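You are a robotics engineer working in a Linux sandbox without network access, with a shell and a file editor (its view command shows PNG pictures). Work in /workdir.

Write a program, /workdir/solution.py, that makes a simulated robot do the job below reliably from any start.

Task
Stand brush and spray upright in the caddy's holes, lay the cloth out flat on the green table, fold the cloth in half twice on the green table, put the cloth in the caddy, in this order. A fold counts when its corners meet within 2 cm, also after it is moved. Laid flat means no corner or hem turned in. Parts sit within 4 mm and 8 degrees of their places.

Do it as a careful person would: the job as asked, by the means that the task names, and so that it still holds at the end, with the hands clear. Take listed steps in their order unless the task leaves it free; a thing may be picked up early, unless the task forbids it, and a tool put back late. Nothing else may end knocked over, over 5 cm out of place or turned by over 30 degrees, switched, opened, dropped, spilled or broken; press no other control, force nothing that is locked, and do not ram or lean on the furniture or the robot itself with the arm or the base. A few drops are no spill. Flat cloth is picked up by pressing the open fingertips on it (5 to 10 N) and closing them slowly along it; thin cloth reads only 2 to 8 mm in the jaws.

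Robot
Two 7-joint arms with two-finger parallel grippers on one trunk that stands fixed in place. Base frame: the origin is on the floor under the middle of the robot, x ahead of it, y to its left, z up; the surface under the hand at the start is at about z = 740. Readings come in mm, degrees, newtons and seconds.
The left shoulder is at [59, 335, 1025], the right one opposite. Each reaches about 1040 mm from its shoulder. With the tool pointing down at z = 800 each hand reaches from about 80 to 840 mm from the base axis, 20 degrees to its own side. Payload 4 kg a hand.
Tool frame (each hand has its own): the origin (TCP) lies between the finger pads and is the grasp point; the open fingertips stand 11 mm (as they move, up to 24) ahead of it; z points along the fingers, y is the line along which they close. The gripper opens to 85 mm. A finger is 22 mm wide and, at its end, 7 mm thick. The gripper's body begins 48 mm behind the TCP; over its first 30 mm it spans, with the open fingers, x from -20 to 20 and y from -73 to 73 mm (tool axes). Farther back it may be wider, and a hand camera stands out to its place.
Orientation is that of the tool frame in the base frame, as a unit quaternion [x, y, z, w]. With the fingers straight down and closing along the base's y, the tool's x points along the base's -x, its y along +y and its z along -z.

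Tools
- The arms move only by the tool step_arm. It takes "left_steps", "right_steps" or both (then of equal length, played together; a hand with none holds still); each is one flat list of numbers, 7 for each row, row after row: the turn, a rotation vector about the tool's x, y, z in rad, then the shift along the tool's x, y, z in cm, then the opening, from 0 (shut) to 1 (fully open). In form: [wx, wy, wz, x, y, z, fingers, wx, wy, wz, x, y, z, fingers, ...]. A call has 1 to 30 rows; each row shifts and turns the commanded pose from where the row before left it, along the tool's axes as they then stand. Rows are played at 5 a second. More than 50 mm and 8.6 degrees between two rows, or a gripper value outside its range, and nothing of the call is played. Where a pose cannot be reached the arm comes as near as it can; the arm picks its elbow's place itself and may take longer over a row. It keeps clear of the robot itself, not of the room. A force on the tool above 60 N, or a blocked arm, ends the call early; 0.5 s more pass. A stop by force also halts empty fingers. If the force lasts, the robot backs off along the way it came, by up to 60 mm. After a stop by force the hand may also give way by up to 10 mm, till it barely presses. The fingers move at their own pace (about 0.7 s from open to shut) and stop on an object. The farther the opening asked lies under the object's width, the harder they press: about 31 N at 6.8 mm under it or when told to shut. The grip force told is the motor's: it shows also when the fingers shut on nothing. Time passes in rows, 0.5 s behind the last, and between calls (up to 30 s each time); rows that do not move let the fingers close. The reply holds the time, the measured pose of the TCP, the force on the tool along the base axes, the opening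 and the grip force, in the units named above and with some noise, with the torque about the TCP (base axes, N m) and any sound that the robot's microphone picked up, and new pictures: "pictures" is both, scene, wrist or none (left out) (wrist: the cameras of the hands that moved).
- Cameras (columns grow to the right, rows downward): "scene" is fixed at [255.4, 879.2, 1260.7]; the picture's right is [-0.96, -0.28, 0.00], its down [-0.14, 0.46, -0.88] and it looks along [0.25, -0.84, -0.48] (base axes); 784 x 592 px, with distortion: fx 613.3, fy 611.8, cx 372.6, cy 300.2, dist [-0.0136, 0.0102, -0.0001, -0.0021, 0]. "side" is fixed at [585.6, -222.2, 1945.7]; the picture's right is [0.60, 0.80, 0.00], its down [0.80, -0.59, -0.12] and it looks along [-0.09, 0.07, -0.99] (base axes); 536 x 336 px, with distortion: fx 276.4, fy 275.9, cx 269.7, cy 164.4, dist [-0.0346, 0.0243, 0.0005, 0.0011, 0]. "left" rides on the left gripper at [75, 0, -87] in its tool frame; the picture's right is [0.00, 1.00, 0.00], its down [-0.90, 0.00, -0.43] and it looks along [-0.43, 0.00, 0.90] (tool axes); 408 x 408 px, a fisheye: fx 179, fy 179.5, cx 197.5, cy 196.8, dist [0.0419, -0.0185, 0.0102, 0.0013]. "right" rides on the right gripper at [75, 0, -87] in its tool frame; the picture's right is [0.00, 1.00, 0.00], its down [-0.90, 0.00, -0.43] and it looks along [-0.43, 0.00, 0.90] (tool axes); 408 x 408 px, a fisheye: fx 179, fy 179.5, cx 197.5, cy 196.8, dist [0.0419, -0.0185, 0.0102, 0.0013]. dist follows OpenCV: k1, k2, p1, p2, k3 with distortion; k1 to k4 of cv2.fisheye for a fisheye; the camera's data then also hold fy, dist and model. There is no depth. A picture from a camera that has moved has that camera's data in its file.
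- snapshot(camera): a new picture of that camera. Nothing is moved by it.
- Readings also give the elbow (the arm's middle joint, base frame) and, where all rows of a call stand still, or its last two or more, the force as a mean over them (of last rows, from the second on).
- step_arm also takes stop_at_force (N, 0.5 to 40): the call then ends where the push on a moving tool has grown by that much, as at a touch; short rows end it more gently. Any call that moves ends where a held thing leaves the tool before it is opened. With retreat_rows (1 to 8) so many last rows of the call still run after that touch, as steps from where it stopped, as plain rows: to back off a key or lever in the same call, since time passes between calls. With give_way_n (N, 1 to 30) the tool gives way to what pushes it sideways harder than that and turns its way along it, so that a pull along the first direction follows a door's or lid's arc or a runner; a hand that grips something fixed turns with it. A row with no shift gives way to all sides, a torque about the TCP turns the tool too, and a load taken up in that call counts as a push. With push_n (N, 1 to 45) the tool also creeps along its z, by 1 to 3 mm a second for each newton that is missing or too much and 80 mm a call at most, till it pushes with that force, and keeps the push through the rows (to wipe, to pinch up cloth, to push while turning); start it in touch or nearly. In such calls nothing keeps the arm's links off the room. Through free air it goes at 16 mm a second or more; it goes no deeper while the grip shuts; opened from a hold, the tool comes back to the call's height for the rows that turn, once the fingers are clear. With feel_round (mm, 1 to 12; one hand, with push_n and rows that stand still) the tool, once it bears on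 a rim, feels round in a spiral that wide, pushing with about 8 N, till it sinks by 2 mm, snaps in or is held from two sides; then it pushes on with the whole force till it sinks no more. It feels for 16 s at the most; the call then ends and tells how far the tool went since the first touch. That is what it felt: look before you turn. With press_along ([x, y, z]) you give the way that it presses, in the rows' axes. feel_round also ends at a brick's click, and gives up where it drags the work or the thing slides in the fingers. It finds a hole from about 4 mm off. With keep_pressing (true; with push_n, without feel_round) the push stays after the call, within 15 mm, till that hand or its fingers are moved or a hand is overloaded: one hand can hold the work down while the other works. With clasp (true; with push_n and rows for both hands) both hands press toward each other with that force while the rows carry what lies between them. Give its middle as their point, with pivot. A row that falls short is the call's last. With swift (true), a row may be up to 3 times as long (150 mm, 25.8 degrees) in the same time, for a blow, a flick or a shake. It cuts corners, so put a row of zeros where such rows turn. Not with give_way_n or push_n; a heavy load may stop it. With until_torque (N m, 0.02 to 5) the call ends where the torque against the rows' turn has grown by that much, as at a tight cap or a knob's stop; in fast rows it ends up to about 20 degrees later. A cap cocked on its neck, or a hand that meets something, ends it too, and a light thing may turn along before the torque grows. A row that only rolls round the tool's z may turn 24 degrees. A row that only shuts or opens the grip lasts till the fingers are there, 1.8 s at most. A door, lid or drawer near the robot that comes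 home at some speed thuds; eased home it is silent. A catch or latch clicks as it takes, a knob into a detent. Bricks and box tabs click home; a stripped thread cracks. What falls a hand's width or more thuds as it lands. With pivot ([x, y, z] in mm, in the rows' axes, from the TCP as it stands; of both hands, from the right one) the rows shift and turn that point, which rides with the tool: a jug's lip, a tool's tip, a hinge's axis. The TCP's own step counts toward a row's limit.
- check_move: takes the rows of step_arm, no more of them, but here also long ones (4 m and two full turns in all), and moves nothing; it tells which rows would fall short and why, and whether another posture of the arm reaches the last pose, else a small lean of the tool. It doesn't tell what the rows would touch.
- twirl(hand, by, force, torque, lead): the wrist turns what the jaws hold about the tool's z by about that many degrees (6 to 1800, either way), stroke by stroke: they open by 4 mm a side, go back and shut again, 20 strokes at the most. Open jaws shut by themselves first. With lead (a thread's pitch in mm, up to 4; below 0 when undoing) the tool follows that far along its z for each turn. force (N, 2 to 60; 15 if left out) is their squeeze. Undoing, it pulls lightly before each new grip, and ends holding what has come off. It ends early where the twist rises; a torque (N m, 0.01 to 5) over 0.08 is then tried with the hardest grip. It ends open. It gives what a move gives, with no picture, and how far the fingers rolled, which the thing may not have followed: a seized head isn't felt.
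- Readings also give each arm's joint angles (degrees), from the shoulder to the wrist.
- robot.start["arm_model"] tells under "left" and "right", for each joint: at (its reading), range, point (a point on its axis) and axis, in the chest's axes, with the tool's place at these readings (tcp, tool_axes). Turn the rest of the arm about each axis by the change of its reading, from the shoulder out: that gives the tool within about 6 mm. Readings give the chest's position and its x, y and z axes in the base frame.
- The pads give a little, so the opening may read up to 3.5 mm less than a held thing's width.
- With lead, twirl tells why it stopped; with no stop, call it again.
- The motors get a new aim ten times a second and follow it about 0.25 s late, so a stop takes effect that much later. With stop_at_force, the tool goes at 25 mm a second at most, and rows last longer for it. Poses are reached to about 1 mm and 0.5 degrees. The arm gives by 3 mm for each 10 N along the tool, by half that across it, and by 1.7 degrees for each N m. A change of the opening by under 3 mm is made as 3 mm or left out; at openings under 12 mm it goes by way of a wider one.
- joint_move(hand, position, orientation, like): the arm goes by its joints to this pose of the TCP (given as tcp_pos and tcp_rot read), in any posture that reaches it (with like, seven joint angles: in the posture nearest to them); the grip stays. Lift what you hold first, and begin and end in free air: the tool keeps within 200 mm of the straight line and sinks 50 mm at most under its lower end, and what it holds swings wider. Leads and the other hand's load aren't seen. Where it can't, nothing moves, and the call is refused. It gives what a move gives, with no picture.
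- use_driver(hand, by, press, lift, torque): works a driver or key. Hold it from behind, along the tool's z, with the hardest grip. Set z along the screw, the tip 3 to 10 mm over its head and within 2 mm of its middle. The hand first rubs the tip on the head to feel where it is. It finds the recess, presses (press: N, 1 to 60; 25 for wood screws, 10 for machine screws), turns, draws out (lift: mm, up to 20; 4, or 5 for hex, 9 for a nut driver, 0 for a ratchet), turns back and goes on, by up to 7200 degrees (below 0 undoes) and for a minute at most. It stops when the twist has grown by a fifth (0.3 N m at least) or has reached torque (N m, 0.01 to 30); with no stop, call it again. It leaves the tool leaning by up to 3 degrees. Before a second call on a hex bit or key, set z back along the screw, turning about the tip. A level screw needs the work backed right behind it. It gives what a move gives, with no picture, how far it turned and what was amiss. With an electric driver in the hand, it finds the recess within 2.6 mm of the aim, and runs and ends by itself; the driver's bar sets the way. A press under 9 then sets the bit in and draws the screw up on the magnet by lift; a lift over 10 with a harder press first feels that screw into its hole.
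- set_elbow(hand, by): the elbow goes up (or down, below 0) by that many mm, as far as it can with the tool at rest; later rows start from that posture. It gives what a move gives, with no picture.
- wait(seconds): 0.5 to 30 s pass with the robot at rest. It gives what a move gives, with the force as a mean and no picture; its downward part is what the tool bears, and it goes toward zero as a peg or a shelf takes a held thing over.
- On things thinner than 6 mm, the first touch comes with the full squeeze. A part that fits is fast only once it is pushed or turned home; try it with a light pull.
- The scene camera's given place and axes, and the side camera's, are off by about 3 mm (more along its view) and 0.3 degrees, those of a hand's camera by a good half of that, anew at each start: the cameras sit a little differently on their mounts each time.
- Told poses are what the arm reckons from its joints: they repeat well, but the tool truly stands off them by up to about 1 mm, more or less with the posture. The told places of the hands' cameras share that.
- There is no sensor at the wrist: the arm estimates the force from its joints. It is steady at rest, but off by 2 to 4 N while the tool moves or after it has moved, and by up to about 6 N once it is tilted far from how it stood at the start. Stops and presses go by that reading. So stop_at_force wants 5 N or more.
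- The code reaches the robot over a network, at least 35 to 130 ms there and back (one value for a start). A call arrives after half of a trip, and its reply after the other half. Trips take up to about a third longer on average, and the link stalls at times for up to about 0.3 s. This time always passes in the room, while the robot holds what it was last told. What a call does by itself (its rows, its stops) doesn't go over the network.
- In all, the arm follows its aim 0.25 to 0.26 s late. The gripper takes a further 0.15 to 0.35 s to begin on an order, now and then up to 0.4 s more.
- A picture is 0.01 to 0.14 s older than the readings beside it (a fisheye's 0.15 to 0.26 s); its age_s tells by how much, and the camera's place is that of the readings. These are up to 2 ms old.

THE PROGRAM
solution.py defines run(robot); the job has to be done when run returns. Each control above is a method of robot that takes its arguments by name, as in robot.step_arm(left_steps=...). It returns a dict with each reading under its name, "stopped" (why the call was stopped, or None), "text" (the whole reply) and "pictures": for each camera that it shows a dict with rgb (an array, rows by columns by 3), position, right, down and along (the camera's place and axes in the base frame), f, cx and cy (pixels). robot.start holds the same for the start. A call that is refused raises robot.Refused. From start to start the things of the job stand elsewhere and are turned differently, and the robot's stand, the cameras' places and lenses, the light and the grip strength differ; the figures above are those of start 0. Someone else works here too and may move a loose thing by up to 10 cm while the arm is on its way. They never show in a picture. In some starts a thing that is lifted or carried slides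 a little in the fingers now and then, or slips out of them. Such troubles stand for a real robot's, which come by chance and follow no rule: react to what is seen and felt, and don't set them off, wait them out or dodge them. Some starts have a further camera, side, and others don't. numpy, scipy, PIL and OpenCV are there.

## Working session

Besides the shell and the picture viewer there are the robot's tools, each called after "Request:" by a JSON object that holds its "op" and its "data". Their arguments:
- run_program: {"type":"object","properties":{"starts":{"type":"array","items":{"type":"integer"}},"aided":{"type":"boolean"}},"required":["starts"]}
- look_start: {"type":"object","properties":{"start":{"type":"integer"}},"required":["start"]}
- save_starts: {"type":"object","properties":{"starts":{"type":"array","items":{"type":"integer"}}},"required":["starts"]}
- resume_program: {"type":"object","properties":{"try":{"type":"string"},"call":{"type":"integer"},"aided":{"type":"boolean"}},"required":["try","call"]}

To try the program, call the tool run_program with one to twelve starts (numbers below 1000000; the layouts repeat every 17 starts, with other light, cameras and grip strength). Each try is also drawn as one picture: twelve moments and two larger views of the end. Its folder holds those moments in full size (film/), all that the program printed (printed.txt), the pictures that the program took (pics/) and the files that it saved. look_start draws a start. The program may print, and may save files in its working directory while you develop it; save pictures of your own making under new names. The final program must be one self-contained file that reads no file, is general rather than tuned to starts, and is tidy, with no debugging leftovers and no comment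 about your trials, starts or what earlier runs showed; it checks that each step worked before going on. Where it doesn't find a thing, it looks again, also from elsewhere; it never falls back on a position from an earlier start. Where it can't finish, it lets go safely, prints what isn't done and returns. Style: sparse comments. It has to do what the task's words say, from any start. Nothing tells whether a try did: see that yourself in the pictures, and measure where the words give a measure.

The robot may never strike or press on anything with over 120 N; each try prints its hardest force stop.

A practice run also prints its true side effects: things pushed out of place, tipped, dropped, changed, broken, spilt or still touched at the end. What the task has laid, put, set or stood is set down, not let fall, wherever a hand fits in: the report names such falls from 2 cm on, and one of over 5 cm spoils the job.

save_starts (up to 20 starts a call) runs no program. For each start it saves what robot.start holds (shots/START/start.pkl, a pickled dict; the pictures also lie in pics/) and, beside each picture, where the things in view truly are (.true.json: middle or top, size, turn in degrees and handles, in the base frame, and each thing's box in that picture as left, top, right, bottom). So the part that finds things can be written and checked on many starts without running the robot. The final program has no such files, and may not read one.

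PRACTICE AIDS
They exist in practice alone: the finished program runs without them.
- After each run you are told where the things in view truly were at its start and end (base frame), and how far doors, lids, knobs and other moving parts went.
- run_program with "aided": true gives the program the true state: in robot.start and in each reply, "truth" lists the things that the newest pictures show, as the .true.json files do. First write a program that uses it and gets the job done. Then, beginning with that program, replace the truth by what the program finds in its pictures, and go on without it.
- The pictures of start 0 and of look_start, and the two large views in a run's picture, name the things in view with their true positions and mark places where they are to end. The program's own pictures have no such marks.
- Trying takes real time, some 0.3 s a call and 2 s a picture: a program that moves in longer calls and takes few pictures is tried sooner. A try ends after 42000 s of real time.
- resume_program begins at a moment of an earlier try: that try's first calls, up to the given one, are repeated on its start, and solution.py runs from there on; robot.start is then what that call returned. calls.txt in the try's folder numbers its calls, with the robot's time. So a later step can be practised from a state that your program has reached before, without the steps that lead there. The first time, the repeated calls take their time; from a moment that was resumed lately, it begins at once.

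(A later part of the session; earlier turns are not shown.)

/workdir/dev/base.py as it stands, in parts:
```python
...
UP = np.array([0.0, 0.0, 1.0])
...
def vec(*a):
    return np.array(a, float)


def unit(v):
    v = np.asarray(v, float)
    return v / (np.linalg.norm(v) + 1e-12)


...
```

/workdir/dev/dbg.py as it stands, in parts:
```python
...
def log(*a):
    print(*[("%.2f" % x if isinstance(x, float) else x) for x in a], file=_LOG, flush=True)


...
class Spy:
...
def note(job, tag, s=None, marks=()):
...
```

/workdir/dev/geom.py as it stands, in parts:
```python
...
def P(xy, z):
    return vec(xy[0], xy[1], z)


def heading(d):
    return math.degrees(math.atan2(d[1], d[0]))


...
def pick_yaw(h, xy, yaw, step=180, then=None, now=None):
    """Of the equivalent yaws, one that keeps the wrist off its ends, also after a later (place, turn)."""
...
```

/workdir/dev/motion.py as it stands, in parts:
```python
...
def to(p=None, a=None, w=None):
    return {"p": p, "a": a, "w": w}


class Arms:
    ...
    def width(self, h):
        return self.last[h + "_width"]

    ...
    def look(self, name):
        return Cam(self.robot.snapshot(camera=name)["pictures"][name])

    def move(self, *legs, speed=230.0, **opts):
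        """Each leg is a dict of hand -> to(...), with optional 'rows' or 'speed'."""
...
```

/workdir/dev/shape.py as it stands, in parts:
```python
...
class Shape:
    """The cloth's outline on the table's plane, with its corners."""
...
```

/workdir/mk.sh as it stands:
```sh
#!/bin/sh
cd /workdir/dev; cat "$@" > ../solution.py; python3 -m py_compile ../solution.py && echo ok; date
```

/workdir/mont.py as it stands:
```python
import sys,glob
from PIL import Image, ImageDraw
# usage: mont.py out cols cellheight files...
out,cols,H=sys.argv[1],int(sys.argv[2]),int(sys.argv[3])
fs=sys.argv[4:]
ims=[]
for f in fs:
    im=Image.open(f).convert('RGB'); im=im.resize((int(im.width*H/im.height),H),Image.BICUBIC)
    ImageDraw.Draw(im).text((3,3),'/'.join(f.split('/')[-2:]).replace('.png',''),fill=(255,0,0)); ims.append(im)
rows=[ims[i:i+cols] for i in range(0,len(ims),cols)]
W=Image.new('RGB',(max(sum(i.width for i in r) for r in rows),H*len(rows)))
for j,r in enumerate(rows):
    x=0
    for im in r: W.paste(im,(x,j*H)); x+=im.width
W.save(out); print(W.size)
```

View /tmp/m.png

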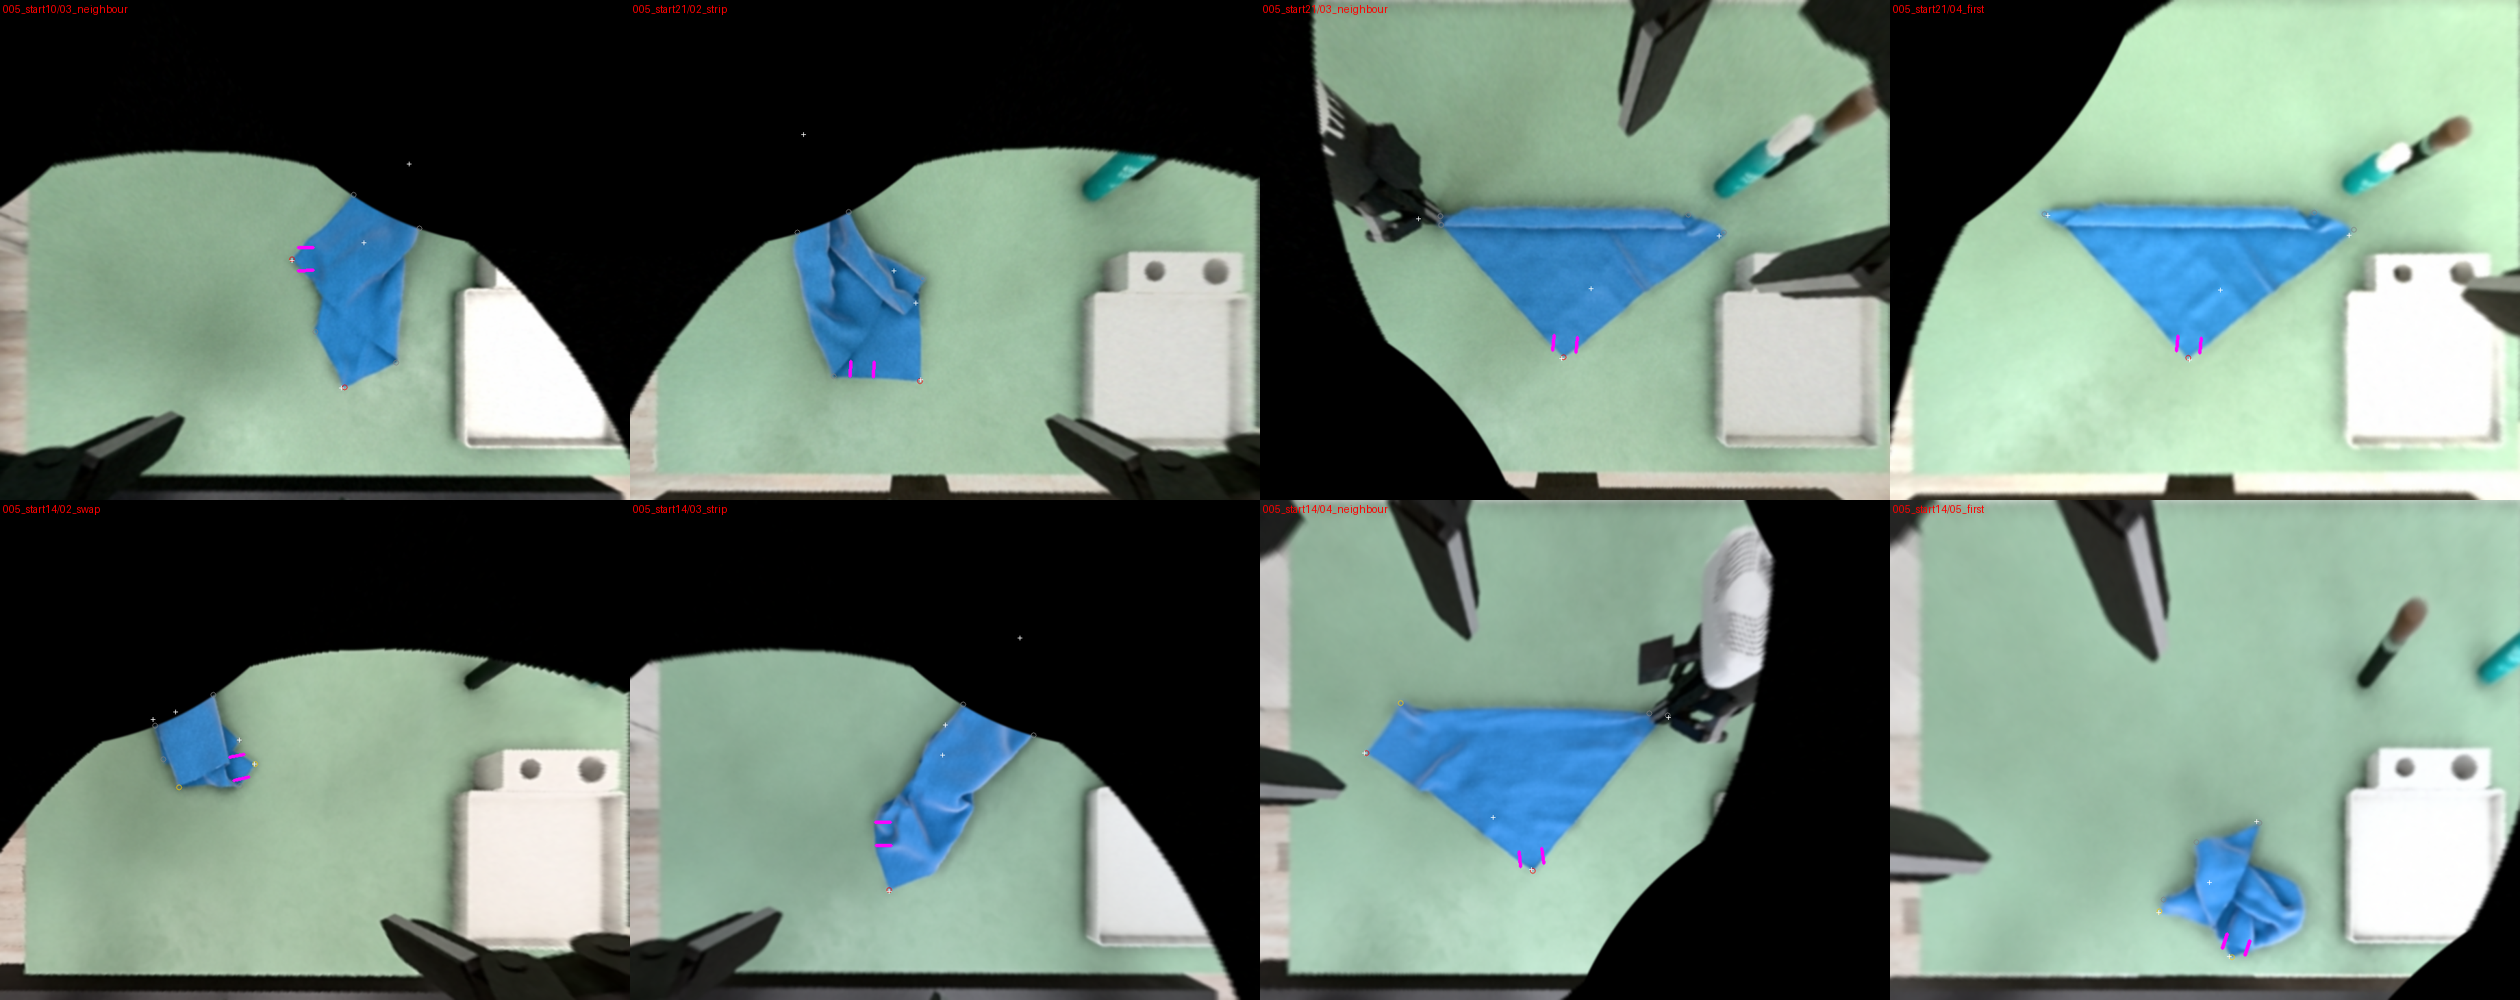

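```bash
cd /workdir; grep -v "area" runs/005_start14/log.txt | sed -n '/03 strip/,/05 first/p' | cut -c1-330; echo; grep -v "area" runs/005_start21/log.txt | sed -n '/02 strip/,/05 first/p' | cut -c1-330; grep -h "pinch" runs/004_start{10,13,19,2,21,4,7,8}/printed.txt | cut -c1-200
```

```text
== 03 strip call=19 t=50.9 real=688 true [[678, -180, 761], [507, -67, 741], [308, 11, 746], [551, -71, 741]] top 782.0 open 0.37
  #20 t=54.3  | l [392.5, 20.1, 835.7] F[0.1, -0.1, 0.9] w28.0 g0.0 j[31, 36, -18, 101, 14, 45, 33]
  #21 t=55.5  | l [391.8, 18.7, 767.7] F[0.2, -1.3, -0.2] w28.0 g0.1 j[33, 43, -15, 104, 18, 35, 30]
  #22 t=58.1 {'push_n': 7} | l [392.8, 17.6, 766.1] F[1.2, -0.7, 7.0] w5.6 g2.7 j[33, 43, -15, 104, 18, 34, 30]
  #23 t=59.8  | l [392.4, 18.1, 766.2] F[1.3, -1.0, 3.8] w2.5 g23.0 j[34, 43, -14, 104, 18, 34, 29]
  #24 t=63.8  | l [226.3, 157.3, 1043.1] F[-0.8, -0.5, 0.2] w2.5 g22.6 j[10, -9, -30, 114, -5, 74, 106] | r [225.0, -155.4, 1043.4] F[-0.3, -0.2, 0.1] w2.0 g22.7 j[-57, 17, -119, 113, 16, 76, 23]
  #25 t=65.8 {'stop_at_force': 5} | l [224.8, 185.9, 1043.5] F[-0.2, -3.5, -0.4] w2.5 g23.0 j[8, -12, -25, 116, -5, 75, 112] | r [225.5, -185.2, 1044.5] F[-0.7, 4.4, 0.2] w2.0 g22.4 j[-61, 23, -125, 116, 19, 78, 21]
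   stretch from 312 to 371 of 372
  #26 t=68.8  | l [559.9, 182.0, 769.1] F[-0.2, -1.6, -0.5] w2.5 g22.6 j[8, 48, -15, 90, 16, 44, 114] | r [561.2, -184.6, 770.1] F[-2.5, 1.6, 0.4] w2.0 g22.7 j[-12, 60, -52, 89, 53, 59, 34]
  #27 t=71.3  | l [561.4, 183.0, 828.0] F[-1.2, -0.3, -0.6] w28.3 g0.1 j[6, 43, -17, 87, 15, 52, 115]
  #28 t=73.3  | l [481.7, 74.5, 973.3] F[-1.0, 0.7, -0.1] w85.1 g0.1 j[21, 30, -16, 82, 9, 70, 92]
== 04 neighbour call=29 t=73.3 real=922 true [[562, -207, 757], [416, 49, 741], [510, 237, 744], [340, -7, 747]] top 759.0 open 0.59
  #30 t=78.0  | l [357.0, -7.3, 834.2] F[0.9, 1.6, -0.1] w28.3 g0.0 j[60, 34, 17, 104, -14, 44, -43]
  #31 t=80.0  | l [357.7, -7.3, 768.7] F[0.3, -0.3, -0.8] w28.3 g0.0 j[58, 42, 14, 106, -16, 34, -41]
  #32 t=82.2 {'push_n': 7} | l [358.2, -7.7, 765.7] F[-0.8, 0.0, 6.0] w5.9 g0.3 j[58, 42, 14, 106, -17, 34, -41]
  #33 t=83.5  | l [357.7, -7.1, 765.5] F[-0.2, 0.1, 3.0] w1.7 g21.6 j[58, 42, 14, 106, -16, 34, -41]
  #34 t=87.9  | l [237.5, 112.7, 1068.8] F[-0.1, 0.4, -1.4] w0.0 g13.2 j[49, -4, -1, 106, 0, 78, 70] | r [257.5, -130.8, 1068.3] F[0.6, -0.1, -0.6] w2.0 g23.0 j[-40, 18, -104, 104, 18, 81, 44] stopped in row 20 (left hand): the held thing left the tool; the commanded pose is now the measured one
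  #35 t=90.7  | r [388.7, -131.8, 787.7] F[-1.0, 0.4, 0.8] w2.0 g22.7 j[-3, 47, -52, 116, 54, 45, 30]
  #36 t=92.6  | l [237.6, 113.0, 1128.8] F[0.6, 0.0, -0.4] w28.0 g0.1 j[49, -5, -1, 96, 0, 89, 71] | r [388.8, -132.0, 848.3] F[-0.9, 1.1, -0.5] w28.0 g0.1 j[-8, 41, -59, 113, 46, 53, 37]
  #37 t=95.4  | l [504.5, 77.8, 1033.8] F[0.1, 0.8, -0.6] w85.1 g0.1 j[34, 28, 7, 71, -4, 81, 103] | r [360.3, -329.9, 1029.4] F[0.0, 1.3, 1.5] w28.0 g0.0 j[-69, 30, -100, 108, 30, 80, 82]
  #39 t=97.8  | l [370.4, -31.5, 1081.6] F[-1.3, 0.1, 0.5] w85.1 g0.0 j[51, 23, 3, 71, -1, 86, 82]
== 05 first call=40 t=97.8 real=1110 true [[410, -146, 748], [213, -106, 745], [321, -77, 741], [277, -3, 743]] top 792.0 open 0.21

== 02 strip call=10 t=24.2 real=241 true [[733, 186, 761], [487, 22, 760], [375, 15, 741], [534, 54, 744]] top 782.0 open 0.37
  #11 t=25.9  | r [392.3, 100.5, 834.6] F[-0.2, 0.4, -0.4] w28.1 g0.0 j[37, 47, -28, 82, 24, 57, -73]
  #12 t=27.1  | r [389.4, 101.4, 767.3] F[0.1, -0.7, 0.9] w28.1 g0.1 j[38, 53, -25, 84, 26, 49, -74]
  #13 t=29.9 {'push_n': 7} | r [390.3, 102.5, 765.5] F[0.3, -0.3, 6.8] w6.0 g0.0 j[38, 53, -25, 85, 26, 48, -74]
  #14 t=31.3  | r [389.6, 100.7, 765.8] F[0.5, 0.3, 2.5] w1.6 g31.5 j[38, 52, -25, 85, 26, 48, -74]
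  #15 t=34.8  | l [274.4, 157.4, 1044.1] F[-1.2, -0.6, 0.9] w2.4 g25.9 j[48, -4, 9, 111, 1, 73, -129] | r [276.8, -155.5, 1044.1] F[-0.5, 0.1, 0.2] w1.6 g31.5 j[-19, -3, -54, 109, -2, 73, 41]
  #16 t=36.8 {'stop_at_force': 5} | l [275.5, 186.8, 1043.5] F[-0.8, -2.2, 0.6] w2.4 g26.5 j[46, -6, 12, 113, 1, 73, -125] | r [275.5, -185.9, 1045.0] F[-0.1, 1.3, -0.4] w1.6 g32.5 j[-21, -7, -47, 111, -5, 74, 51]
   stretch from 313 to 373 of 373
  #17 t=39.9  | l [610.9, 187.1, 769.1] F[-0.8, -1.2, 0.7] w2.4 g25.9 j[23, 52, 16, 79, -16, 50, -93] | r [610.3, -183.2, 769.3] F[-1.3, 2.3, 5.1] w1.6 g31.6 j[-2, 57, -32, 78, 33, 55, 38]
  #18 t=42.6  | r [609.2, -184.7, 827.0] F[-1.8, 0.1, -0.2] w27.6 g0.1 j[-3, 52, -34, 76, 30, 61, 40]
  #19 t=45.0  | r [531.8, -74.3, 973.3] F[-0.7, -0.1, 0.1] w85.2 g0.0 j[3, 43, -52, 72, 33, 80, 78]
== 03 neighbour call=20 t=45.0 real=467 true [[610, 208, 758], [406, -1, 741], [585, -231, 754], [508, -44, 744]] top 763.0 open 0.51
  #21 t=49.6  | r [427.6, -4.6, 834.5] F[-0.3, 0.6, 0.5] w28.1 g0.1 j[33, 39, -14, 94, 11, 49, -56]
  #22 t=50.8  | r [428.1, -6.1, 767.6] F[-0.8, 0.5, 0.9] w28.1 g0.0 j[34, 46, -12, 97, 13, 39, -57]
  #23 t=53.2 {'push_n': 7} | r [428.6, -4.8, 765.7] F[0.3, 0.0, 7.3] w7.2 g0.5 j[34, 46, -11, 97, 13, 39, -57]
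  #24 t=59.0  | r [427.8, -5.5, 765.6] F[0.2, -0.5, 2.4] w0.0 g14.4 j[34, 46, -11, 97, 13, 38, -57]
  #25 t=61.0  | l [610.1, 186.7, 830.0] F[-0.7, 0.4, -0.3] w28.3 g0.1 j[24, 47, 17, 77, -15, 58, -94] | r [427.8, -6.1, 824.6] F[0.1, 0.7, 0.0] w28.1 g0.1 j[33, 40, -13, 95, 11, 47, -55]
  #26 t=64.3  | l [425.7, -77.0, 1032.5] F[-1.0, 0.0, -0.4] w85.2 g0.1 j[52, 34, 8, 62, -4, 85, -95] | r [411.0, -329.4, 1029.3] F[-1.4, 0.2, 0.3] w28.1 g0.0 j[4, 7, 5, 102, -1, 71, -59]
  #28 t=66.4  | l [484.2, -95.8, 1083.7] F[-0.6, 1.3, -0.1] w85.2 g0.0 j[47, 44, 9, 33, -6, 103, -92]
== 04 first call=29 t=66.4 real=708 true [[615, 209, 758], [404, 2, 742], [586, -231, 754], [506, -43, 744]] top 763.0 open 0.52
  #30 t=69.1  | l [426.6, 2.0, 833.7] F[-1.5, -0.1, 0.3] w27.6 g0.1 j[39, 38, -4, 94, 4, 48, -39]
  #31 t=70.2  | l [427.6, 3.3, 767.7] F[-0.8, 1.3, 1.1] w27.6 g0.0 j[39, 45, -4, 97, 4, 39, -39]
  #32 t=73.0 {'push_n': 7} | l [428.1, 1.9, 765.7] F[-0.8, 0.9, 6.7] w6.8 g0.9 j[39, 45, -4, 97, 4, 38, -40]
  #33 t=78.8  | l [427.5, 2.9, 765.7] F[-0.3, 0.5, 3.3] w0.0 g15.5 j[39, 45, -4, 97, 4, 38, -40]
  #34 t=81.3  | l [427.6, 3.2, 824.0] F[-1.1, 0.7, 1.0] w28.1 g0.1 j[39, 39, -4, 95, 4, 46, -39]
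  #35 t=84.5  | l [423.8, -77.7, 1034.5] F[-0.8, -0.2, 1.2] w85.2 g0.1 j[53, 34, 10, 62, -5, 84, -94] | r [408.8, -330.4, 1030.6] F[0.1, 0.8, 0.6] w28.1 g0.0 j[4, 7, 4, 102, 0, 71, -59]
  #37 t=85.8  | l [483.2, -95.6, 1082.6] F[-1.9, -0.1, 0.2] w85.2 g0.0 j[48, 44, 10, 34, -7, 102, -92]
== 05 first call=38 t=85.8 real=823 true [[618, 209, 752], [400, -1, 742], [588, -232, 754], [504, -44, 744]] top 762.0 open 0.53
A pinch t=17.9 stop= None | l p=[454.5, 147.9, 767.8] F=[0.4, -0.5, 6.6] w=5.1 g=4.4 | r p=[460.1, -242.8, 1020.6] F=[0.9, 0.4, -1.9] w=85.2 g=0.0
C pinch t=42.9 stop= None | l p=[460.7, 347.5, 784.9] F=[-1.5, -0.2, -0.2] w=2.4 g=23.8 | r p=[415.0, -3.3, 765.8] F=[2.1, 0.3, 7.2] w=2.1 g=23.8
A pinch t=18.3 stop= None | l p=[549.7, 162.5, 768.2] F=[-1.3, -0.8, 6.9] w=4.4 g=3.5 | r p=[509.4, -293.8, 1020.7] F=[0.4, 0.5, 0.3] w=85.2 g=0.0
C pinch t=43.0 stop= None | l p=[508.5, 298.2, 785.7] F=[-0.6, -3.1, 0.8] w=2.0 g=22.5 | r p=[596.4, 26.2, 766.7] F=[-0.8, -1.0, 7.0] w=4.8 g=3.0
A pinch t=18.2 stop= None | l p=[569.5, 165.2, 768.0] F=[-1.1, 2.5, 7.1] w=4.0 g=3.6 | r p=[459.4, -242.5, 1019.9] F=[0.8, -1.1, -1.1] w=85.1 g=0.1
C pinch t=36.9 stop= None | l p=[460.6, 347.9, 785.3] F=[-0.4, 3.0, 0.0] w=2.5 g=26.4 | r p=[426.6, 4.1, 765.8] F=[0.4, 0.4, 7.1] w=2.1 g=26.8
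A pinch t=18.8 stop= None | l p=[567.8, 168.3, 767.7] F=[-0.7, 1.9, 7.0] w=4.9 g=5.8 | r p=[459.4, -242.9, 1020.9] F=[-0.7, 1.6, -1.3] w=85.1 g=0.2
C pinch t=41.2 stop= None | l p=[458.5, 349.8, 786.7] F=[0.1, -0.1, -0.3] w=2.3 g=29.8 | r p=[422.1, 11.6, 765.5] F=[-0.7, 1.5, 7.1] w=4.2 g=3.0
A pinch t=16.4 stop= None | l p=[532.0, 170.3, 767.5] F=[-0.6, 0.3, 6.4] w=4.3 g=3.6 | r p=[509.8, -242.0, 1020.7] F=[1.7, -0.2, 0.9] w=85.2 g=0.2
C pinch t=36.4 stop= None | l p=[510.4, 349.0, 786.3] F=[-0.9, -1.2, 1.2] w=1.9 g=33.7 | r p=[549.1, 14.4, 765.2] F=[-1.9, -0.2, 7.2] w=2.4 g=34.3
A pinch t=22.0 stop= None | l p=[530.5, 170.9, 766.9] F=[-0.9, 0.0, 7.3] w=5.2 g=4.8 | r p=[509.9, -241.8, 1018.9] F=[-1.7, 0.0, -0.8] w=85.2 g=0.1
C pinch t=40.5 stop= None | l p=[511.0, 346.9, 784.1] F=[-3.1, -0.1, -0.7] w=2.4 g=20.9 | r p=[449.4, 22.6, 765.3] F=[-0.3, -1.4, 7.9] w=2.4 g=20.6
A pinch t=17.2 stop= None | l p=[557.1, 214.1, 766.5] F=[-2.5, 0.6, 6.8] w=3.2 g=9.5 | r p=[509.4, -242.0, 1020.0] F=[-0.9, 1.0, -1.2] w=85.1 g=0.1
C pinch t=40.2 stop= None | l p=[511.3, 346.9, 784.5] F=[-2.3, 0.2, 0.6] w=2.9 g=7.7 | r p=[515.5, 49.1, 769.2] F=[-1.0, 0.6, 8.1] w=3.2 g=8.6
A pinch t=17.7 stop= None | l p=[496.9, 218.3, 767.0] F=[0.6, 1.5, 6.8] w=3.2 g=6.4 | r p=[459.7, -243.3, 1020.8] F=[-1.1, 0.3, -0.4] w=85.3 g=0.1
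C pinch t=37.4 stop= None | l p=[458.7, 346.5, 784.5] F=[0.8, 1.5, -0.7] w=2.9 g=5.4 | r p=[364.8, 24.2, 766.3] F=[0.6, 1.9, 6.7] w=0.0 g=28.3
```

```bash
cd /workdir; cat > dev/t5.py <<'E'


def run(robot):
    robot = Spy(robot)
    b = Arms(robot)
    Z = 740.0
    box = (240, 800, -300, 400)
    h = "left"

    class J: pass
    job = J(); job.robot = robot

    def trial(tag, g, body, W, push=7, step=7.0, lift=35):
        yaw = pick_yaw(h, g, body, now=b.a[h][0])
        b.move({h: to(P(g, Z + 80), (yaw, 0, 0), W)}, {h: to(P(g, Z + 28))})
        n = max(3, round(W / step))
        ws = [W, W] + list(np.linspace(W, 7, n + 1)[1:])
        b.move(*[{h: to(w=w)} for w in ws], push_n=push)
        b.look(h)
        b.move({h: to(b.p[h] + UP * 2.5)}, {h: to(w=0)})
        w0 = b.width(h)
        p = b.p[h].copy()
        b.move({h: to(p + UP * lift)})
        w1 = b.width(h)
        b.look(h)
        log("RESULT", tag, "W", W, "push", push, "step", step, "w", w0, w1)
        b.move({h: to(p + UP * 3)}, {h: to(w=W)}, {"rows": 1}, {h: to(p + UP * 60)})

    c = vec(400, -1); e1 = unit(vec(618, 209) - c); e2 = unit(vec(588, -232) - c)
    dg = unit(e1 + e2)
    trial("hem40", c + e1 * 130 + e2 * 13, heading(e2), 40)
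    trial("hem28", c + e1 * 75 + e2 * 13, heading(e2), 28, step=3.5)
    trial("corner40", c + dg * 33, heading(dg), 40)
    trial("corner50", c + dg * 38, heading(dg), 50)
    trial("corner40 p10", c + dg * 33, heading(dg), 40, push=10)
    trial("two layers40", vec(555, -40), 0, 40, lift=60)
    log("true", robot.cloth)
    b.move({h: to(P(vec(430, -80), Z + 290))})
    s = Shape(b.look(h), box, Z + 1.5)
    note(job, "end", s)
E
./mk.sh base.py motion.py geom.py shape.py dbg.py t5.py; grep -n . runs/005_start21/calls.txt | sed -n 34,40p
```

```text
ok
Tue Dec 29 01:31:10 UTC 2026
34:34 81.3 s step_arm
35:35 84.5 s step_arm
36:36 84.5 s snapshot
37:37 85.8 s step_arm
38:38 85.9 s snapshot
39:39 89.2 s step_arm
40:40 90.4 s step_arm
```

Request:
{"op": "resume_program", "data": {"try": "runs/005_start21", "call": 37, "aided": true}}

```text
start 21: the program ran to its end; ended at 163 s after 44 calls; force stops 0; side effects: none; picture: runs/006_start21/film.png
truly, at the start (base frame, mm): dusting brush middle [684.0, -301.0, 797.0], turned -130.0 degrees; screen spray middle [658.0, -238.0, 796.0], turned 8.0 degrees; cloth middle [482.0, 248.0, 760.0], its own corners [[551.0, 153.0, 741.0], [495.0, 221.0, 741.0], [380.0, 277.0, 741.0], [525.0, 204.0, 772.0]], 19% lying open; green table top [585.0, -40.0, 740.0], turned -90.0 degrees; caddy top [395.0, -330.0, 744.0], turned -90.0 degrees; spam tile middle [550.0, -798.0, 811.0], turned -90.0 degrees; fake review tile middle [475.0, -829.0, 789.0], turned -90.0 degrees; complaint tile middle [550.0, -860.0, 811.0], turned -90.0 degrees; spam tile middle [475.0, -891.0, 789.0], turned -90.0 degrees; fake review tile middle [550.0, -922.0, 811.0], turned -90.0 degrees; complaint tile middle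 [475.0, -953.0, 789.0], turned -90.0 degrees; spam tile middle [550.0, -984.0, 811.0], turned -90.0 degrees; caddy middle [420.0, -330.0, 757.0], turned -90.0 degrees
truly, at the end (base frame, mm): dusting brush middle [684.0, -301.0, 797.0], turned -130.0 degrees; screen spray middle [658.0, -238.0, 796.0], turned 8.0 degrees; cloth middle [551.0, -21.0, 746.0], its own corners [[599.0, 188.0, 749.0], [381.0, -9.0, 744.0], [519.0, -217.0, 742.0], [484.0, -40.0, 745.0]], 57% lying open; green table top [585.0, -40.0, 740.0], turned -90.0 degrees; caddy top [395.0, -330.0, 744.0], turned -90.0 degrees; caddy middle [420.0, -330.0, 757.0], turned -90.0 degrees
```

```bash
cd /workdir; cut -c1-200 runs/006_start21/log.txt | sed 's/ j\[.*\]//' ; ls runs/006_start21/pics | grep png; python3 mont.py /tmp/m.png 4 500 $(ls runs/006_start21/pics/*left.png | tail -13 | head -12)
```

```text
  #1 t=89.6  | l [501.8, 77.9, 768.5] F[-0.4, -0.4, 0.6] w40.0 g0.0
  #2 t=92.6 {'push_n': 7} | l [503.1, 77.5, 765.8] F[-0.8, -0.4, 6.6] w7.6 g1.0
  #4 t=94.2  | l [501.5, 77.9, 765.6] F[0.1, -0.3, 3.6] w2.4 g27.3
  #5 t=95.1  | l [501.9, 78.5, 800.9] F[-0.5, 0.7, 0.2] w2.4 g27.1
RESULT hem40 W 40 push 7 step 7.00 w 2.40 2.40
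  #7 t=97.5  | l [501.9, 78.4, 825.0] F[-0.5, -0.2, 0.0] w40.4 g0.0
  #8 t=98.9  | l [461.7, 40.2, 768.4] F[-1.1, -0.1, 1.1] w28.3 g0.1
  #9 t=111.7 {'push_n': 7} | l [462.7, 39.6, 765.7] F[-1.1, -0.6, 7.9] w7.2 g0.1
  #11 t=113.2  | l [462.0, 40.2, 765.7] F[-0.3, -0.7, 3.3] w2.4 g27.8
  #12 t=114.0  | l [461.2, 41.2, 799.7] F[-1.9, -0.8, 0.3] w2.4 g27.8
RESULT hem28 W 28 push 7 step 3.50 w 2.40 2.40
  #14 t=116.2  | l [461.8, 39.8, 826.2] F[-0.8, 0.7, 0.1] w28.3 g0.2
  #15 t=118.6  | l [433.5, -3.6, 767.2] F[-1.9, -0.3, 1.2] w40.4 g0.0
  #16 t=121.7 {'push_n': 7} | l [434.8, -5.0, 765.6] F[-1.1, 0.1, 8.1] w6.5 g0.1
  #18 t=123.2  | l [433.6, -4.2, 765.7] F[-0.1, -0.2, 4.5] w1.9 g28.3
  #19 t=124.0  | l [433.0, -3.6, 799.6] F[-0.4, -0.7, 0.6] w1.9 g28.2
RESULT corner40 W 40 push 7 step 7.00 w 1.90 1.90
  #21 t=126.4  | l [433.7, -4.2, 825.7] F[-1.2, -0.3, 0.8] w40.0 g0.1
  #22 t=127.6  | l [438.6, -3.8, 767.2] F[-0.6, 0.4, -0.3] w49.9 g0.0
  #23 t=133.2 {'push_n': 7} | l [439.1, -4.9, 765.7] F[-2.2, -0.5, 6.8] w6.5 g1.8
  #25 t=134.9  | l [438.6, -3.5, 765.7] F[-2.1, -0.8, 4.0] w2.4 g32.6
  #26 t=135.7  | l [438.1, -3.1, 799.1] F[-1.8, 0.5, 0.1] w2.4 g32.9
RESULT corner50 W 50 push 7 step 7.00 w 2.40 2.40
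  #28 t=138.2  | l [438.5, -3.9, 825.6] F[-1.3, 0.2, 0.7] w50.4 g0.1
  #29 t=139.3  | l [433.2, -2.7, 767.4] F[-1.0, 0.5, 1.0] w40.4 g0.1
  #30 t=142.9 {'push_n': 10} | l [434.8, -3.6, 765.4] F[-1.3, 2.1, 10.9] w9.6 g8.9
  #32 t=148.8  | l [434.4, -3.8, 765.4] F[0.0, 0.6, 5.6] w2.9 g11.3
  #33 t=149.6  | l [433.5, -3.5, 798.0] F[0.3, -0.1, 0.4] w2.9 g11.1
RESULT corner40 p10 W 40 push 10 step 7.00 w 2.90 2.90
  #35 t=151.8  | l [434.5, -3.3, 825.1] F[-1.8, 1.1, 0.4] w39.6 g0.1
  #36 t=153.4  | l [555.7, -40.5, 766.9] F[-1.2, 0.4, 0.8] w39.6 g0.0
  #37 t=156.5 {'push_n': 7} | l [555.8, -41.1, 766.1] F[-1.7, -0.9, 7.8] w6.5 g0.0
  #39 t=158.0  | l [555.6, -40.3, 766.0] F[-1.8, -1.0, 4.7] w1.9 g28.9
  #40 t=159.0  | l [554.4, -39.5, 823.9] F[-0.5, 0.5, -0.2] w1.9 g29.0
RESULT two layers40 W 40 push 7 step 7.00 w 1.90 1.90
  #42 t=161.4  | l [555.6, -40.5, 826.0] F[-0.9, -0.3, -0.1] w40.0 g0.1
true {'name': 'cloth', 'centre': [549.0, -17.0, 754.0], 'corners': [[391.0, -11.0, 741.0], [497.0, -186.0, 742.0], [614.0, -155.0, 743.0], [597.0, 181.0, 749.0]], 'top_z': 806.0, 'own_corners': [[597.
  #43 t=163.2  | l [429.1, -81.1, 1030.2] F[-1.1, 0.2, 0.4] w40.0 g0.1
== 01 end call=44 t=163.2 real=1215 true [[599, 188, 749], [381, -9, 744], [519, -217, 742], [484, -40, 745]] top 765.0 open 0.57
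     area 0.629 whole True [[ 523.4 -219.2] a79 r[65, 149] b4.2 w0.51] [[383.3  -9.2] a85 r[129, 297] b2.7 w0.88]
055_left.png
059_left.png
064_left.png
067_left.png
072_left.png
075_left.png
081_left.png
084_left.png
089_left.png
092_left.png
097_left.png
100_left.png
104_left.png
(2000, 1500)
```

View /tmp/m.png

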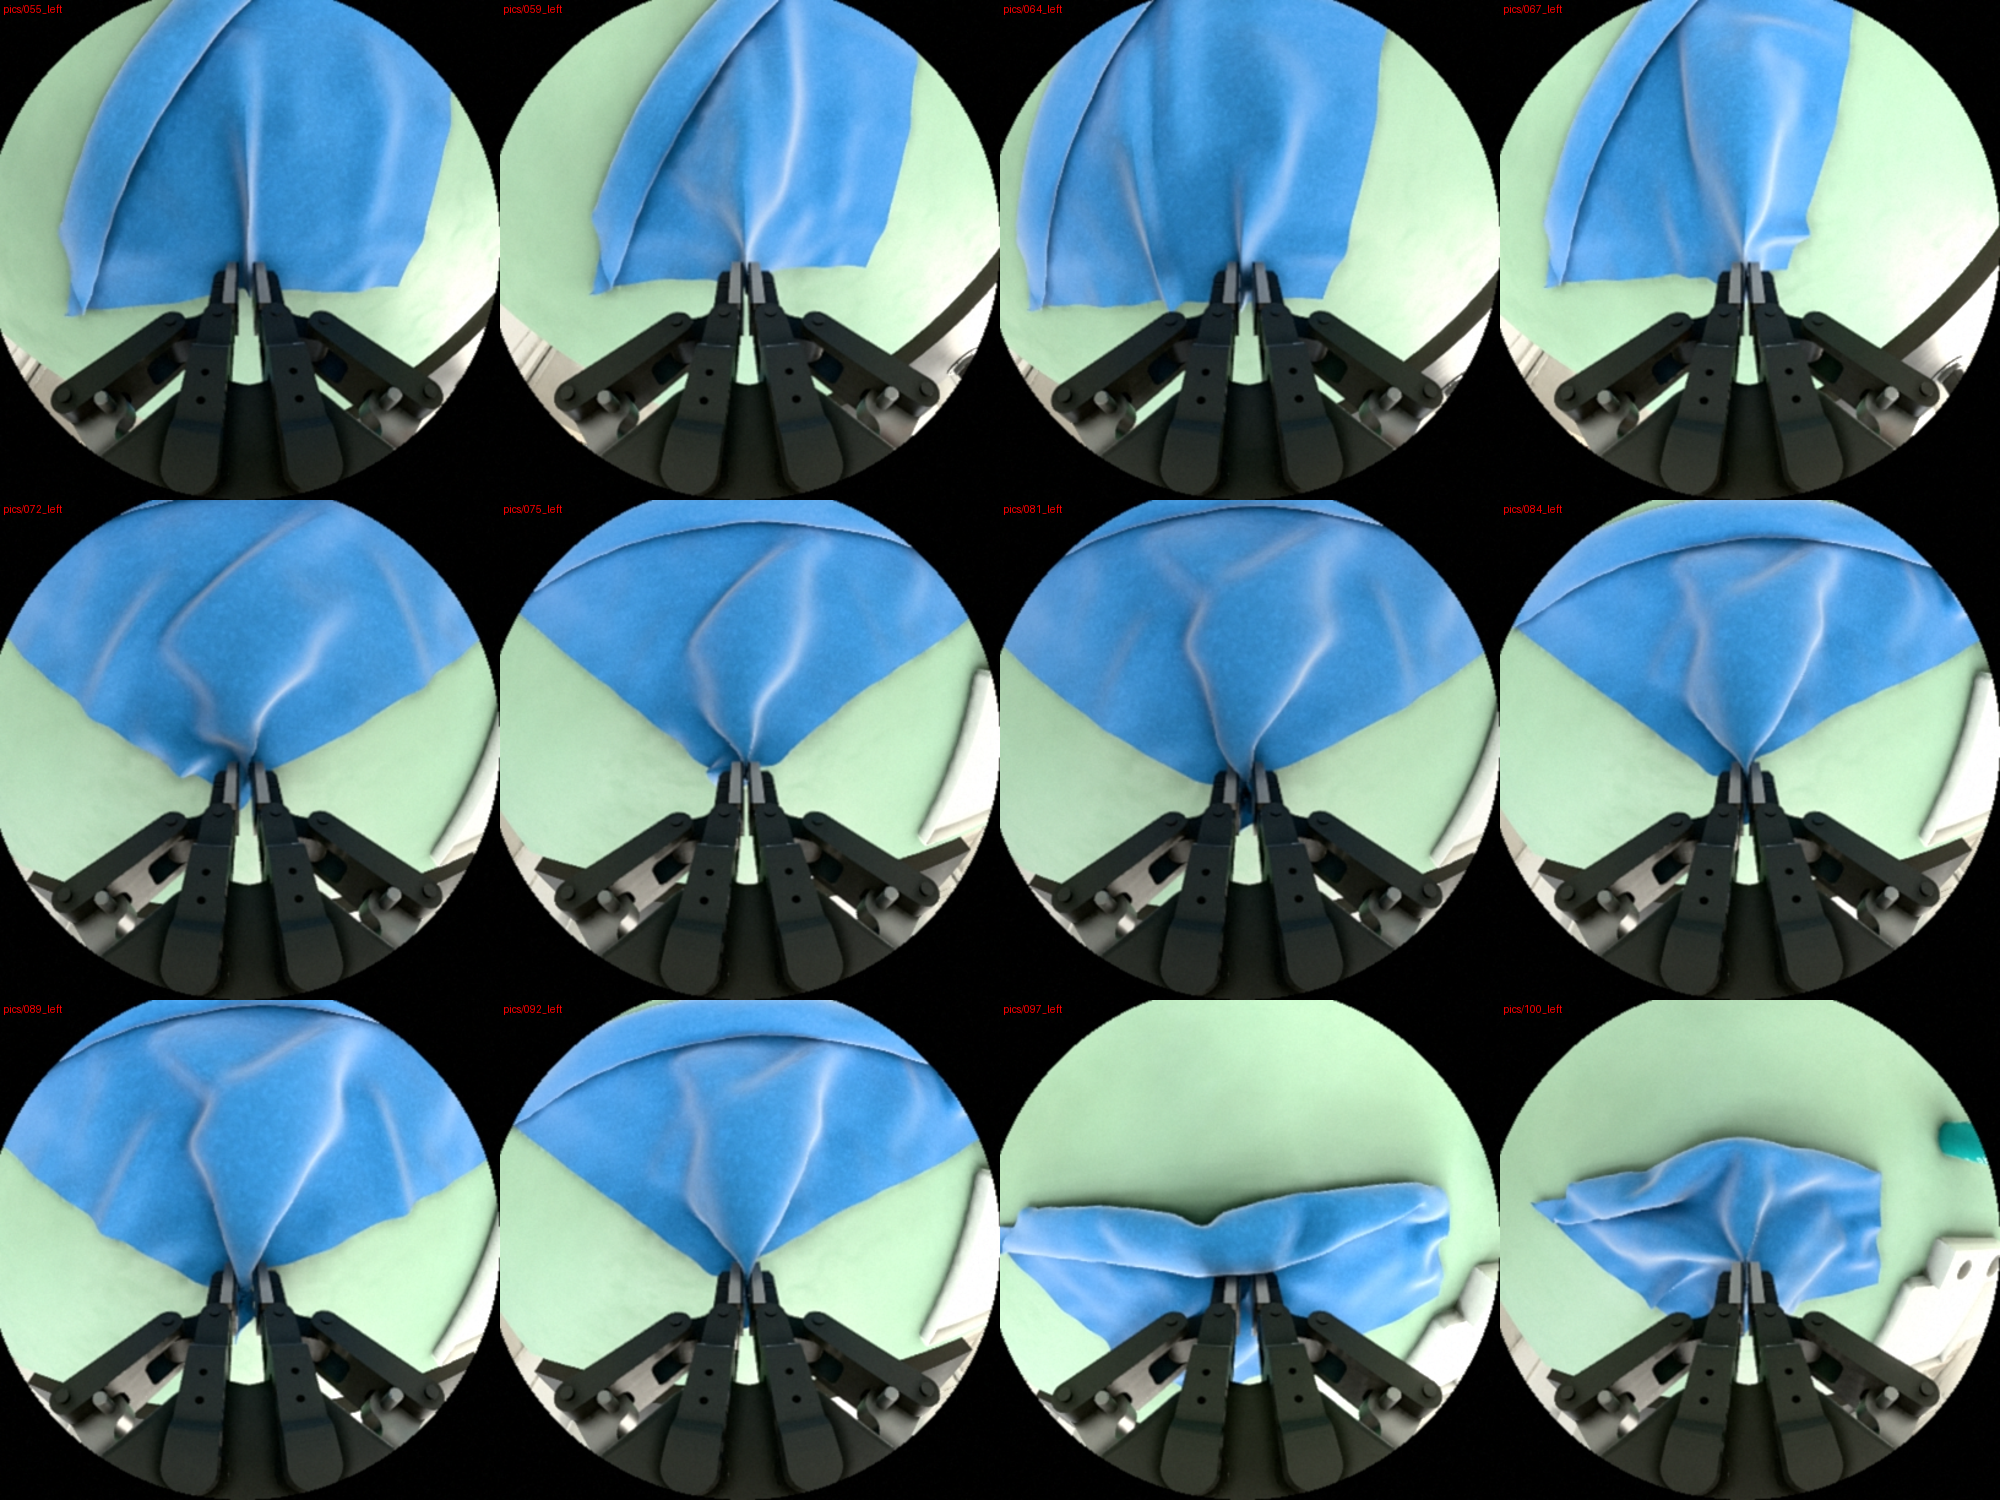

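```bash
cd /workdir; grep "^true" runs/006_start21/log.txt; ls runs/006_start21/film; python3 mont.py /tmp/m.png 2 800 runs/006_start21/pics/100_left.png runs/006_start21/01_end.png
```

```text
true {'name': 'cloth', 'centre': [549.0, -17.0, 754.0], 'corners': [[391.0, -11.0, 741.0], [497.0, -186.0, 742.0], [614.0, -155.0, 743.0], [597.0, 181.0, 749.0]], 'top_z': 806.0, 'own_corners': [[597.0, 181.0, 749.0], [391.0, -11.0, 741.0], [497.0, -186.0, 742.0], [482.0, -40.0, 745.0]], 'lies_open': 0.47}
00_0s.png
01_13s.png
02_27s.png
03_40s.png
04_51s.png
05_64s.png
06_84s.png
07_95s.png
08_119s.png
09_133s.png
10_152s.png
11_163s.png
(1800, 800)
```

View /tmp/m.png

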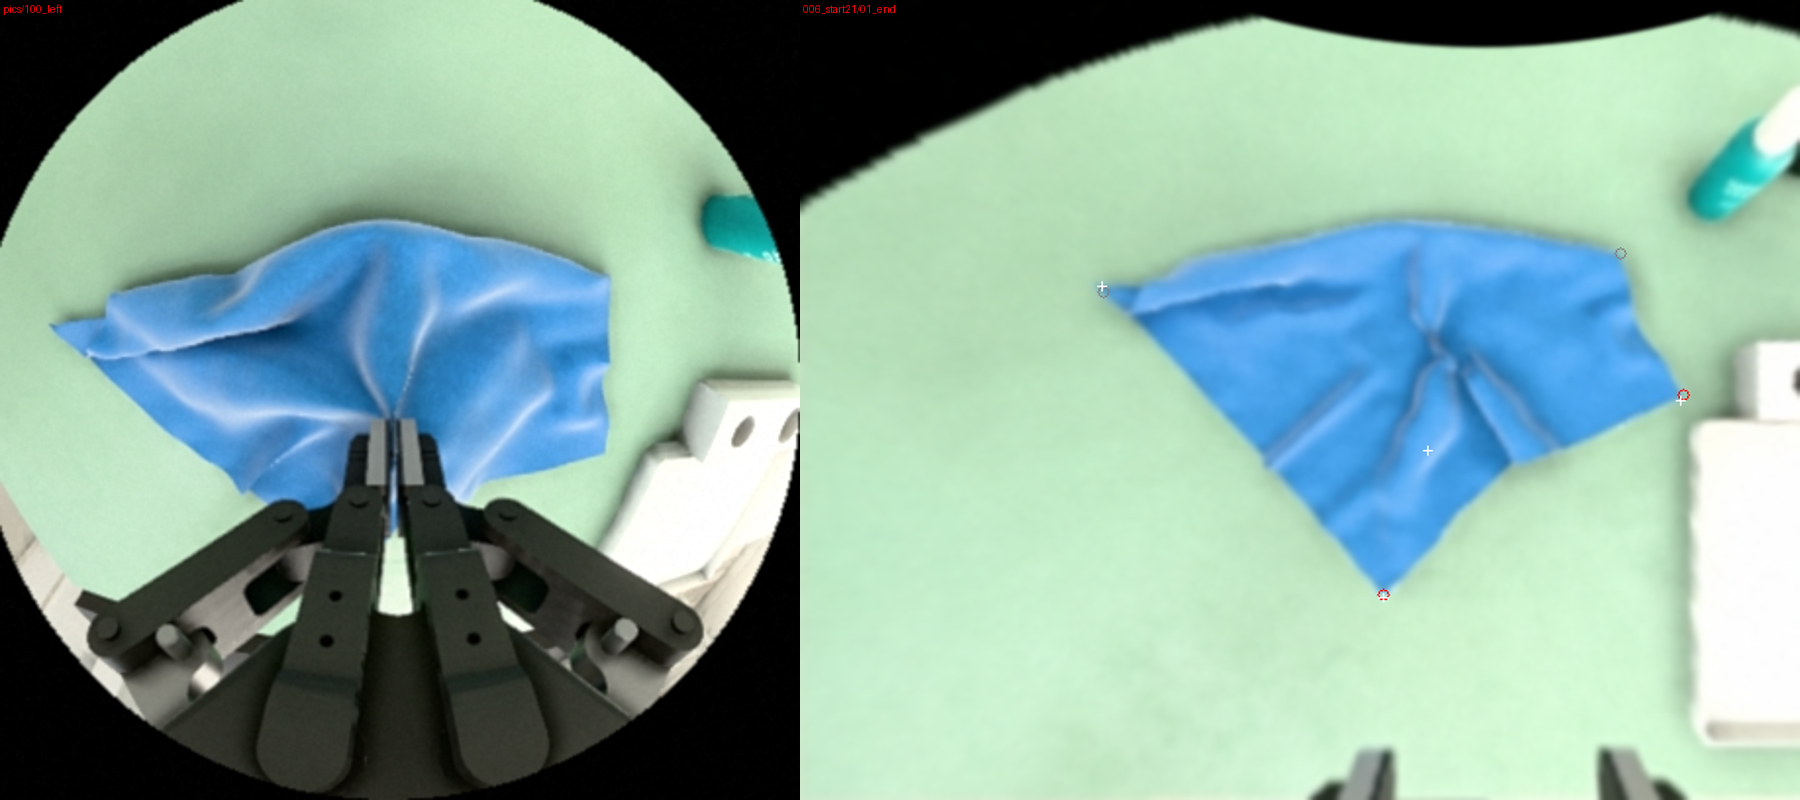

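```bash
cd /workdir; python3 - <<'E'
import pickle,json,numpy as np,cv2
s=pickle.load(open('shots/0/start.pkl','rb'))
print(json.dumps(s['arm_model'])[:2600])
for k in (0,3,5,9):
    im=cv2.imread(f'shots/{k}/pics/000_scene.png')[...,::-1].astype(float)
    R,G,B=im[...,0],im[...,1],im[...,2]; S=im.sum(-1)+30
    m=(np.minimum((B-G)/S,(B-R)/S-0.04)>0.048).astype(np.uint8)
    n,l,st,c=cv2.connectedComponentsWithStats(m)
    for i in range(1,n):
        if st[i,4]>25:
            h=((G-R)/(B-R+1e-6))[l==i]
            print(k,st[i],im[l==i].mean(0).round(),np.percentile(h,[2,10,50,90,98]).round(2))
E
```

```text
{"left": {"at": [-10.87, 30.0, -46.29, 80.2, 21.62, 78.83, 144.3], "range": [[-175.0, 175.0], [-126.0, 126.0], [-175.0, 175.0], [2.0, 145.0], [-175.0, 175.0], [-117.0, 117.0], [-175.0, 175.0]], "point": [[60.0, 330.0, -128.4], [59.0, 335.3, 0.0], [161.1, 361.4, 182.2], [261.3, 376.1, 366.7], [424.4, 251.8, 328.7], [508.7, 191.0, 308.3], [508.7, 190.8, 140.8]], "axis": [[0.0, 0.0, -1.0], [-0.1885, 0.9821, 0.0], [0.4911, 0.0943, 0.866], [0.4845, 0.7966, -0.3615], [0.797, -0.5723, -0.1931], [0.5833, 0.8122, 0.0], [0.0005, -0.0003, -1.0]], "slides": [false, false, false, false, false, false, false], "tcp": [508.7, 190.7, -1.2], "tool_axes": [[-1.0, -0.0002, -0.0005], [-0.0002, 1.0, -0.0003], [0.0005, -0.0003, -1.0]]}, "right": {"at": [-41.25, 4.97, 3.53, 94.01, -0.3, 80.99, -135.25], "range": [[-175.0, 175.0], [-126.0, 126.0], [-175.0, 175.0], [2.0, 145.0], [-175.0, 175.0], [-117.0, 117.0], [-175.0, 175.0]], "point": [[60.0, -330.0, -128.4], [56.5, -334.0, 0.0], [66.0, -350.8, 209.6], [84.1, -358.3, 419.1], [234.7, -498.9, 386.6], [309.0, -572.6, 370.1], [309.2, -572.5, 202.7]], "axis": [[0.0, 0.0, 1.0], [0.6594, 0.7518, 0.0], [-0.0651, 0.0571, -0.9962], [0.7042, 0.71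, -0.0053], [-0.7007, 0.6962, 0.1558], [0.7048, 0.7094, -0.0002], [-0.0004, 0.0007, 1.0]], "slides": [false, false, false, false, false, false, false], "tcp": [309.3, -572.6, 60.6], "tool_axes": [[-1.0, 0.0011, -0.0004], [0.0011, 1.0, -0.0007], [0.0004, -0.0007, -1.0]]}}
0 [484 176  16  24 272] [ 70.  97. 165.] [0.16 0.21 0.3  0.33 0.34]
0 [ 347  333  107   98 6691] [ 48. 103. 153.] [0.44 0.47 0.53 0.59 0.66]
0 [ 644  507  102   85 2857] [22. 28. 35.] [0.3  0.36 0.46 0.55 0.6 ]
0 [729 559  15   8  38] [27. 32. 39.] [0.25 0.33 0.42 0.46 0.52]
0 [717 574  12   6  29] [26. 31. 39.] [0.19 0.3  0.42 0.5  0.55]
0 [660 583   8   9  31] [30. 36. 44.] [0.36 0.38 0.46 0.5  0.53]
0 [704 582  10  10  37] [26. 31. 38.] [0.32 0.39 0.43 0.5  0.51]
3 [497 182   9   8  65] [ 51.  84. 134.] [0.3  0.36 0.39 0.42 0.45]
3 [527 182  12  10 113] [27. 54. 93.] [0.35 0.37 0.41 0.45 0.53]
3 [469 197  11   4  37] [ 58.  87. 136.] [0.33 0.34 0.36 0.4  0.42]
3 [567 200  10   6  53] [ 35.  62. 105.] [0.28 0.31 0.38 0.43 0.54]
3 [ 420  287   73   55 2484] [ 60. 113. 156.] [0.43 0.47 0.54 0.61 0.66]
3 [676 520  11  30 138] [60. 71. 98.] [0.15 0.19 0.27 0.38 0.44]
3 [ 153  542   83   50 2629] [ 58.  89. 157.] [0.26 0.29 0.31 0.36 0.39]
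5 [ 70 204  13  10 114] [21. 44. 84.] [0.16 0.32 0.38 0.41 0.45]
5 [114 216  12   5  40] [ 42.  69. 112.] [0.2  0.31 0.38 0.42 0.43]
5 [ 131  291  116   42 2918] [ 48. 104. 153.] [0.43 0.46 0.53 0.62 0.72]
5 [726 489  18  19 129] [112. 131. 158.] [0.4  0.4  0.43 0.46 0.47]
5 [ 427  525   98   67 3323] [ 37.  91. 182.] [0.34 0.36 0.37 0.39 0.4 ]
9 [ 170  307   95   40 2723] [ 50. 100. 142.] [0.44 0.46 0.54 0.59 0.66]
9 [684 324  14   9  56] [39. 50. 76.] [0.21 0.26 0.3  0.35 0.38]
9 [741 391  30  17 114] [113. 131. 155.] [0.4  0.41 0.43 0.45 0.46]
9 [ 380  466   86   72 3097] [ 39.  85. 159.] [0.3  0.34 0.38 0.41 0.41]
9 [ 625  469   55   67 2574] [ 40.  77. 150.] [0.16 0.27 0.34 0.36 0.37]
9 [ 641  557   67   35 1420] [ 46.  96. 179.] [0.28 0.34 0.37 0.39 0.62]
```

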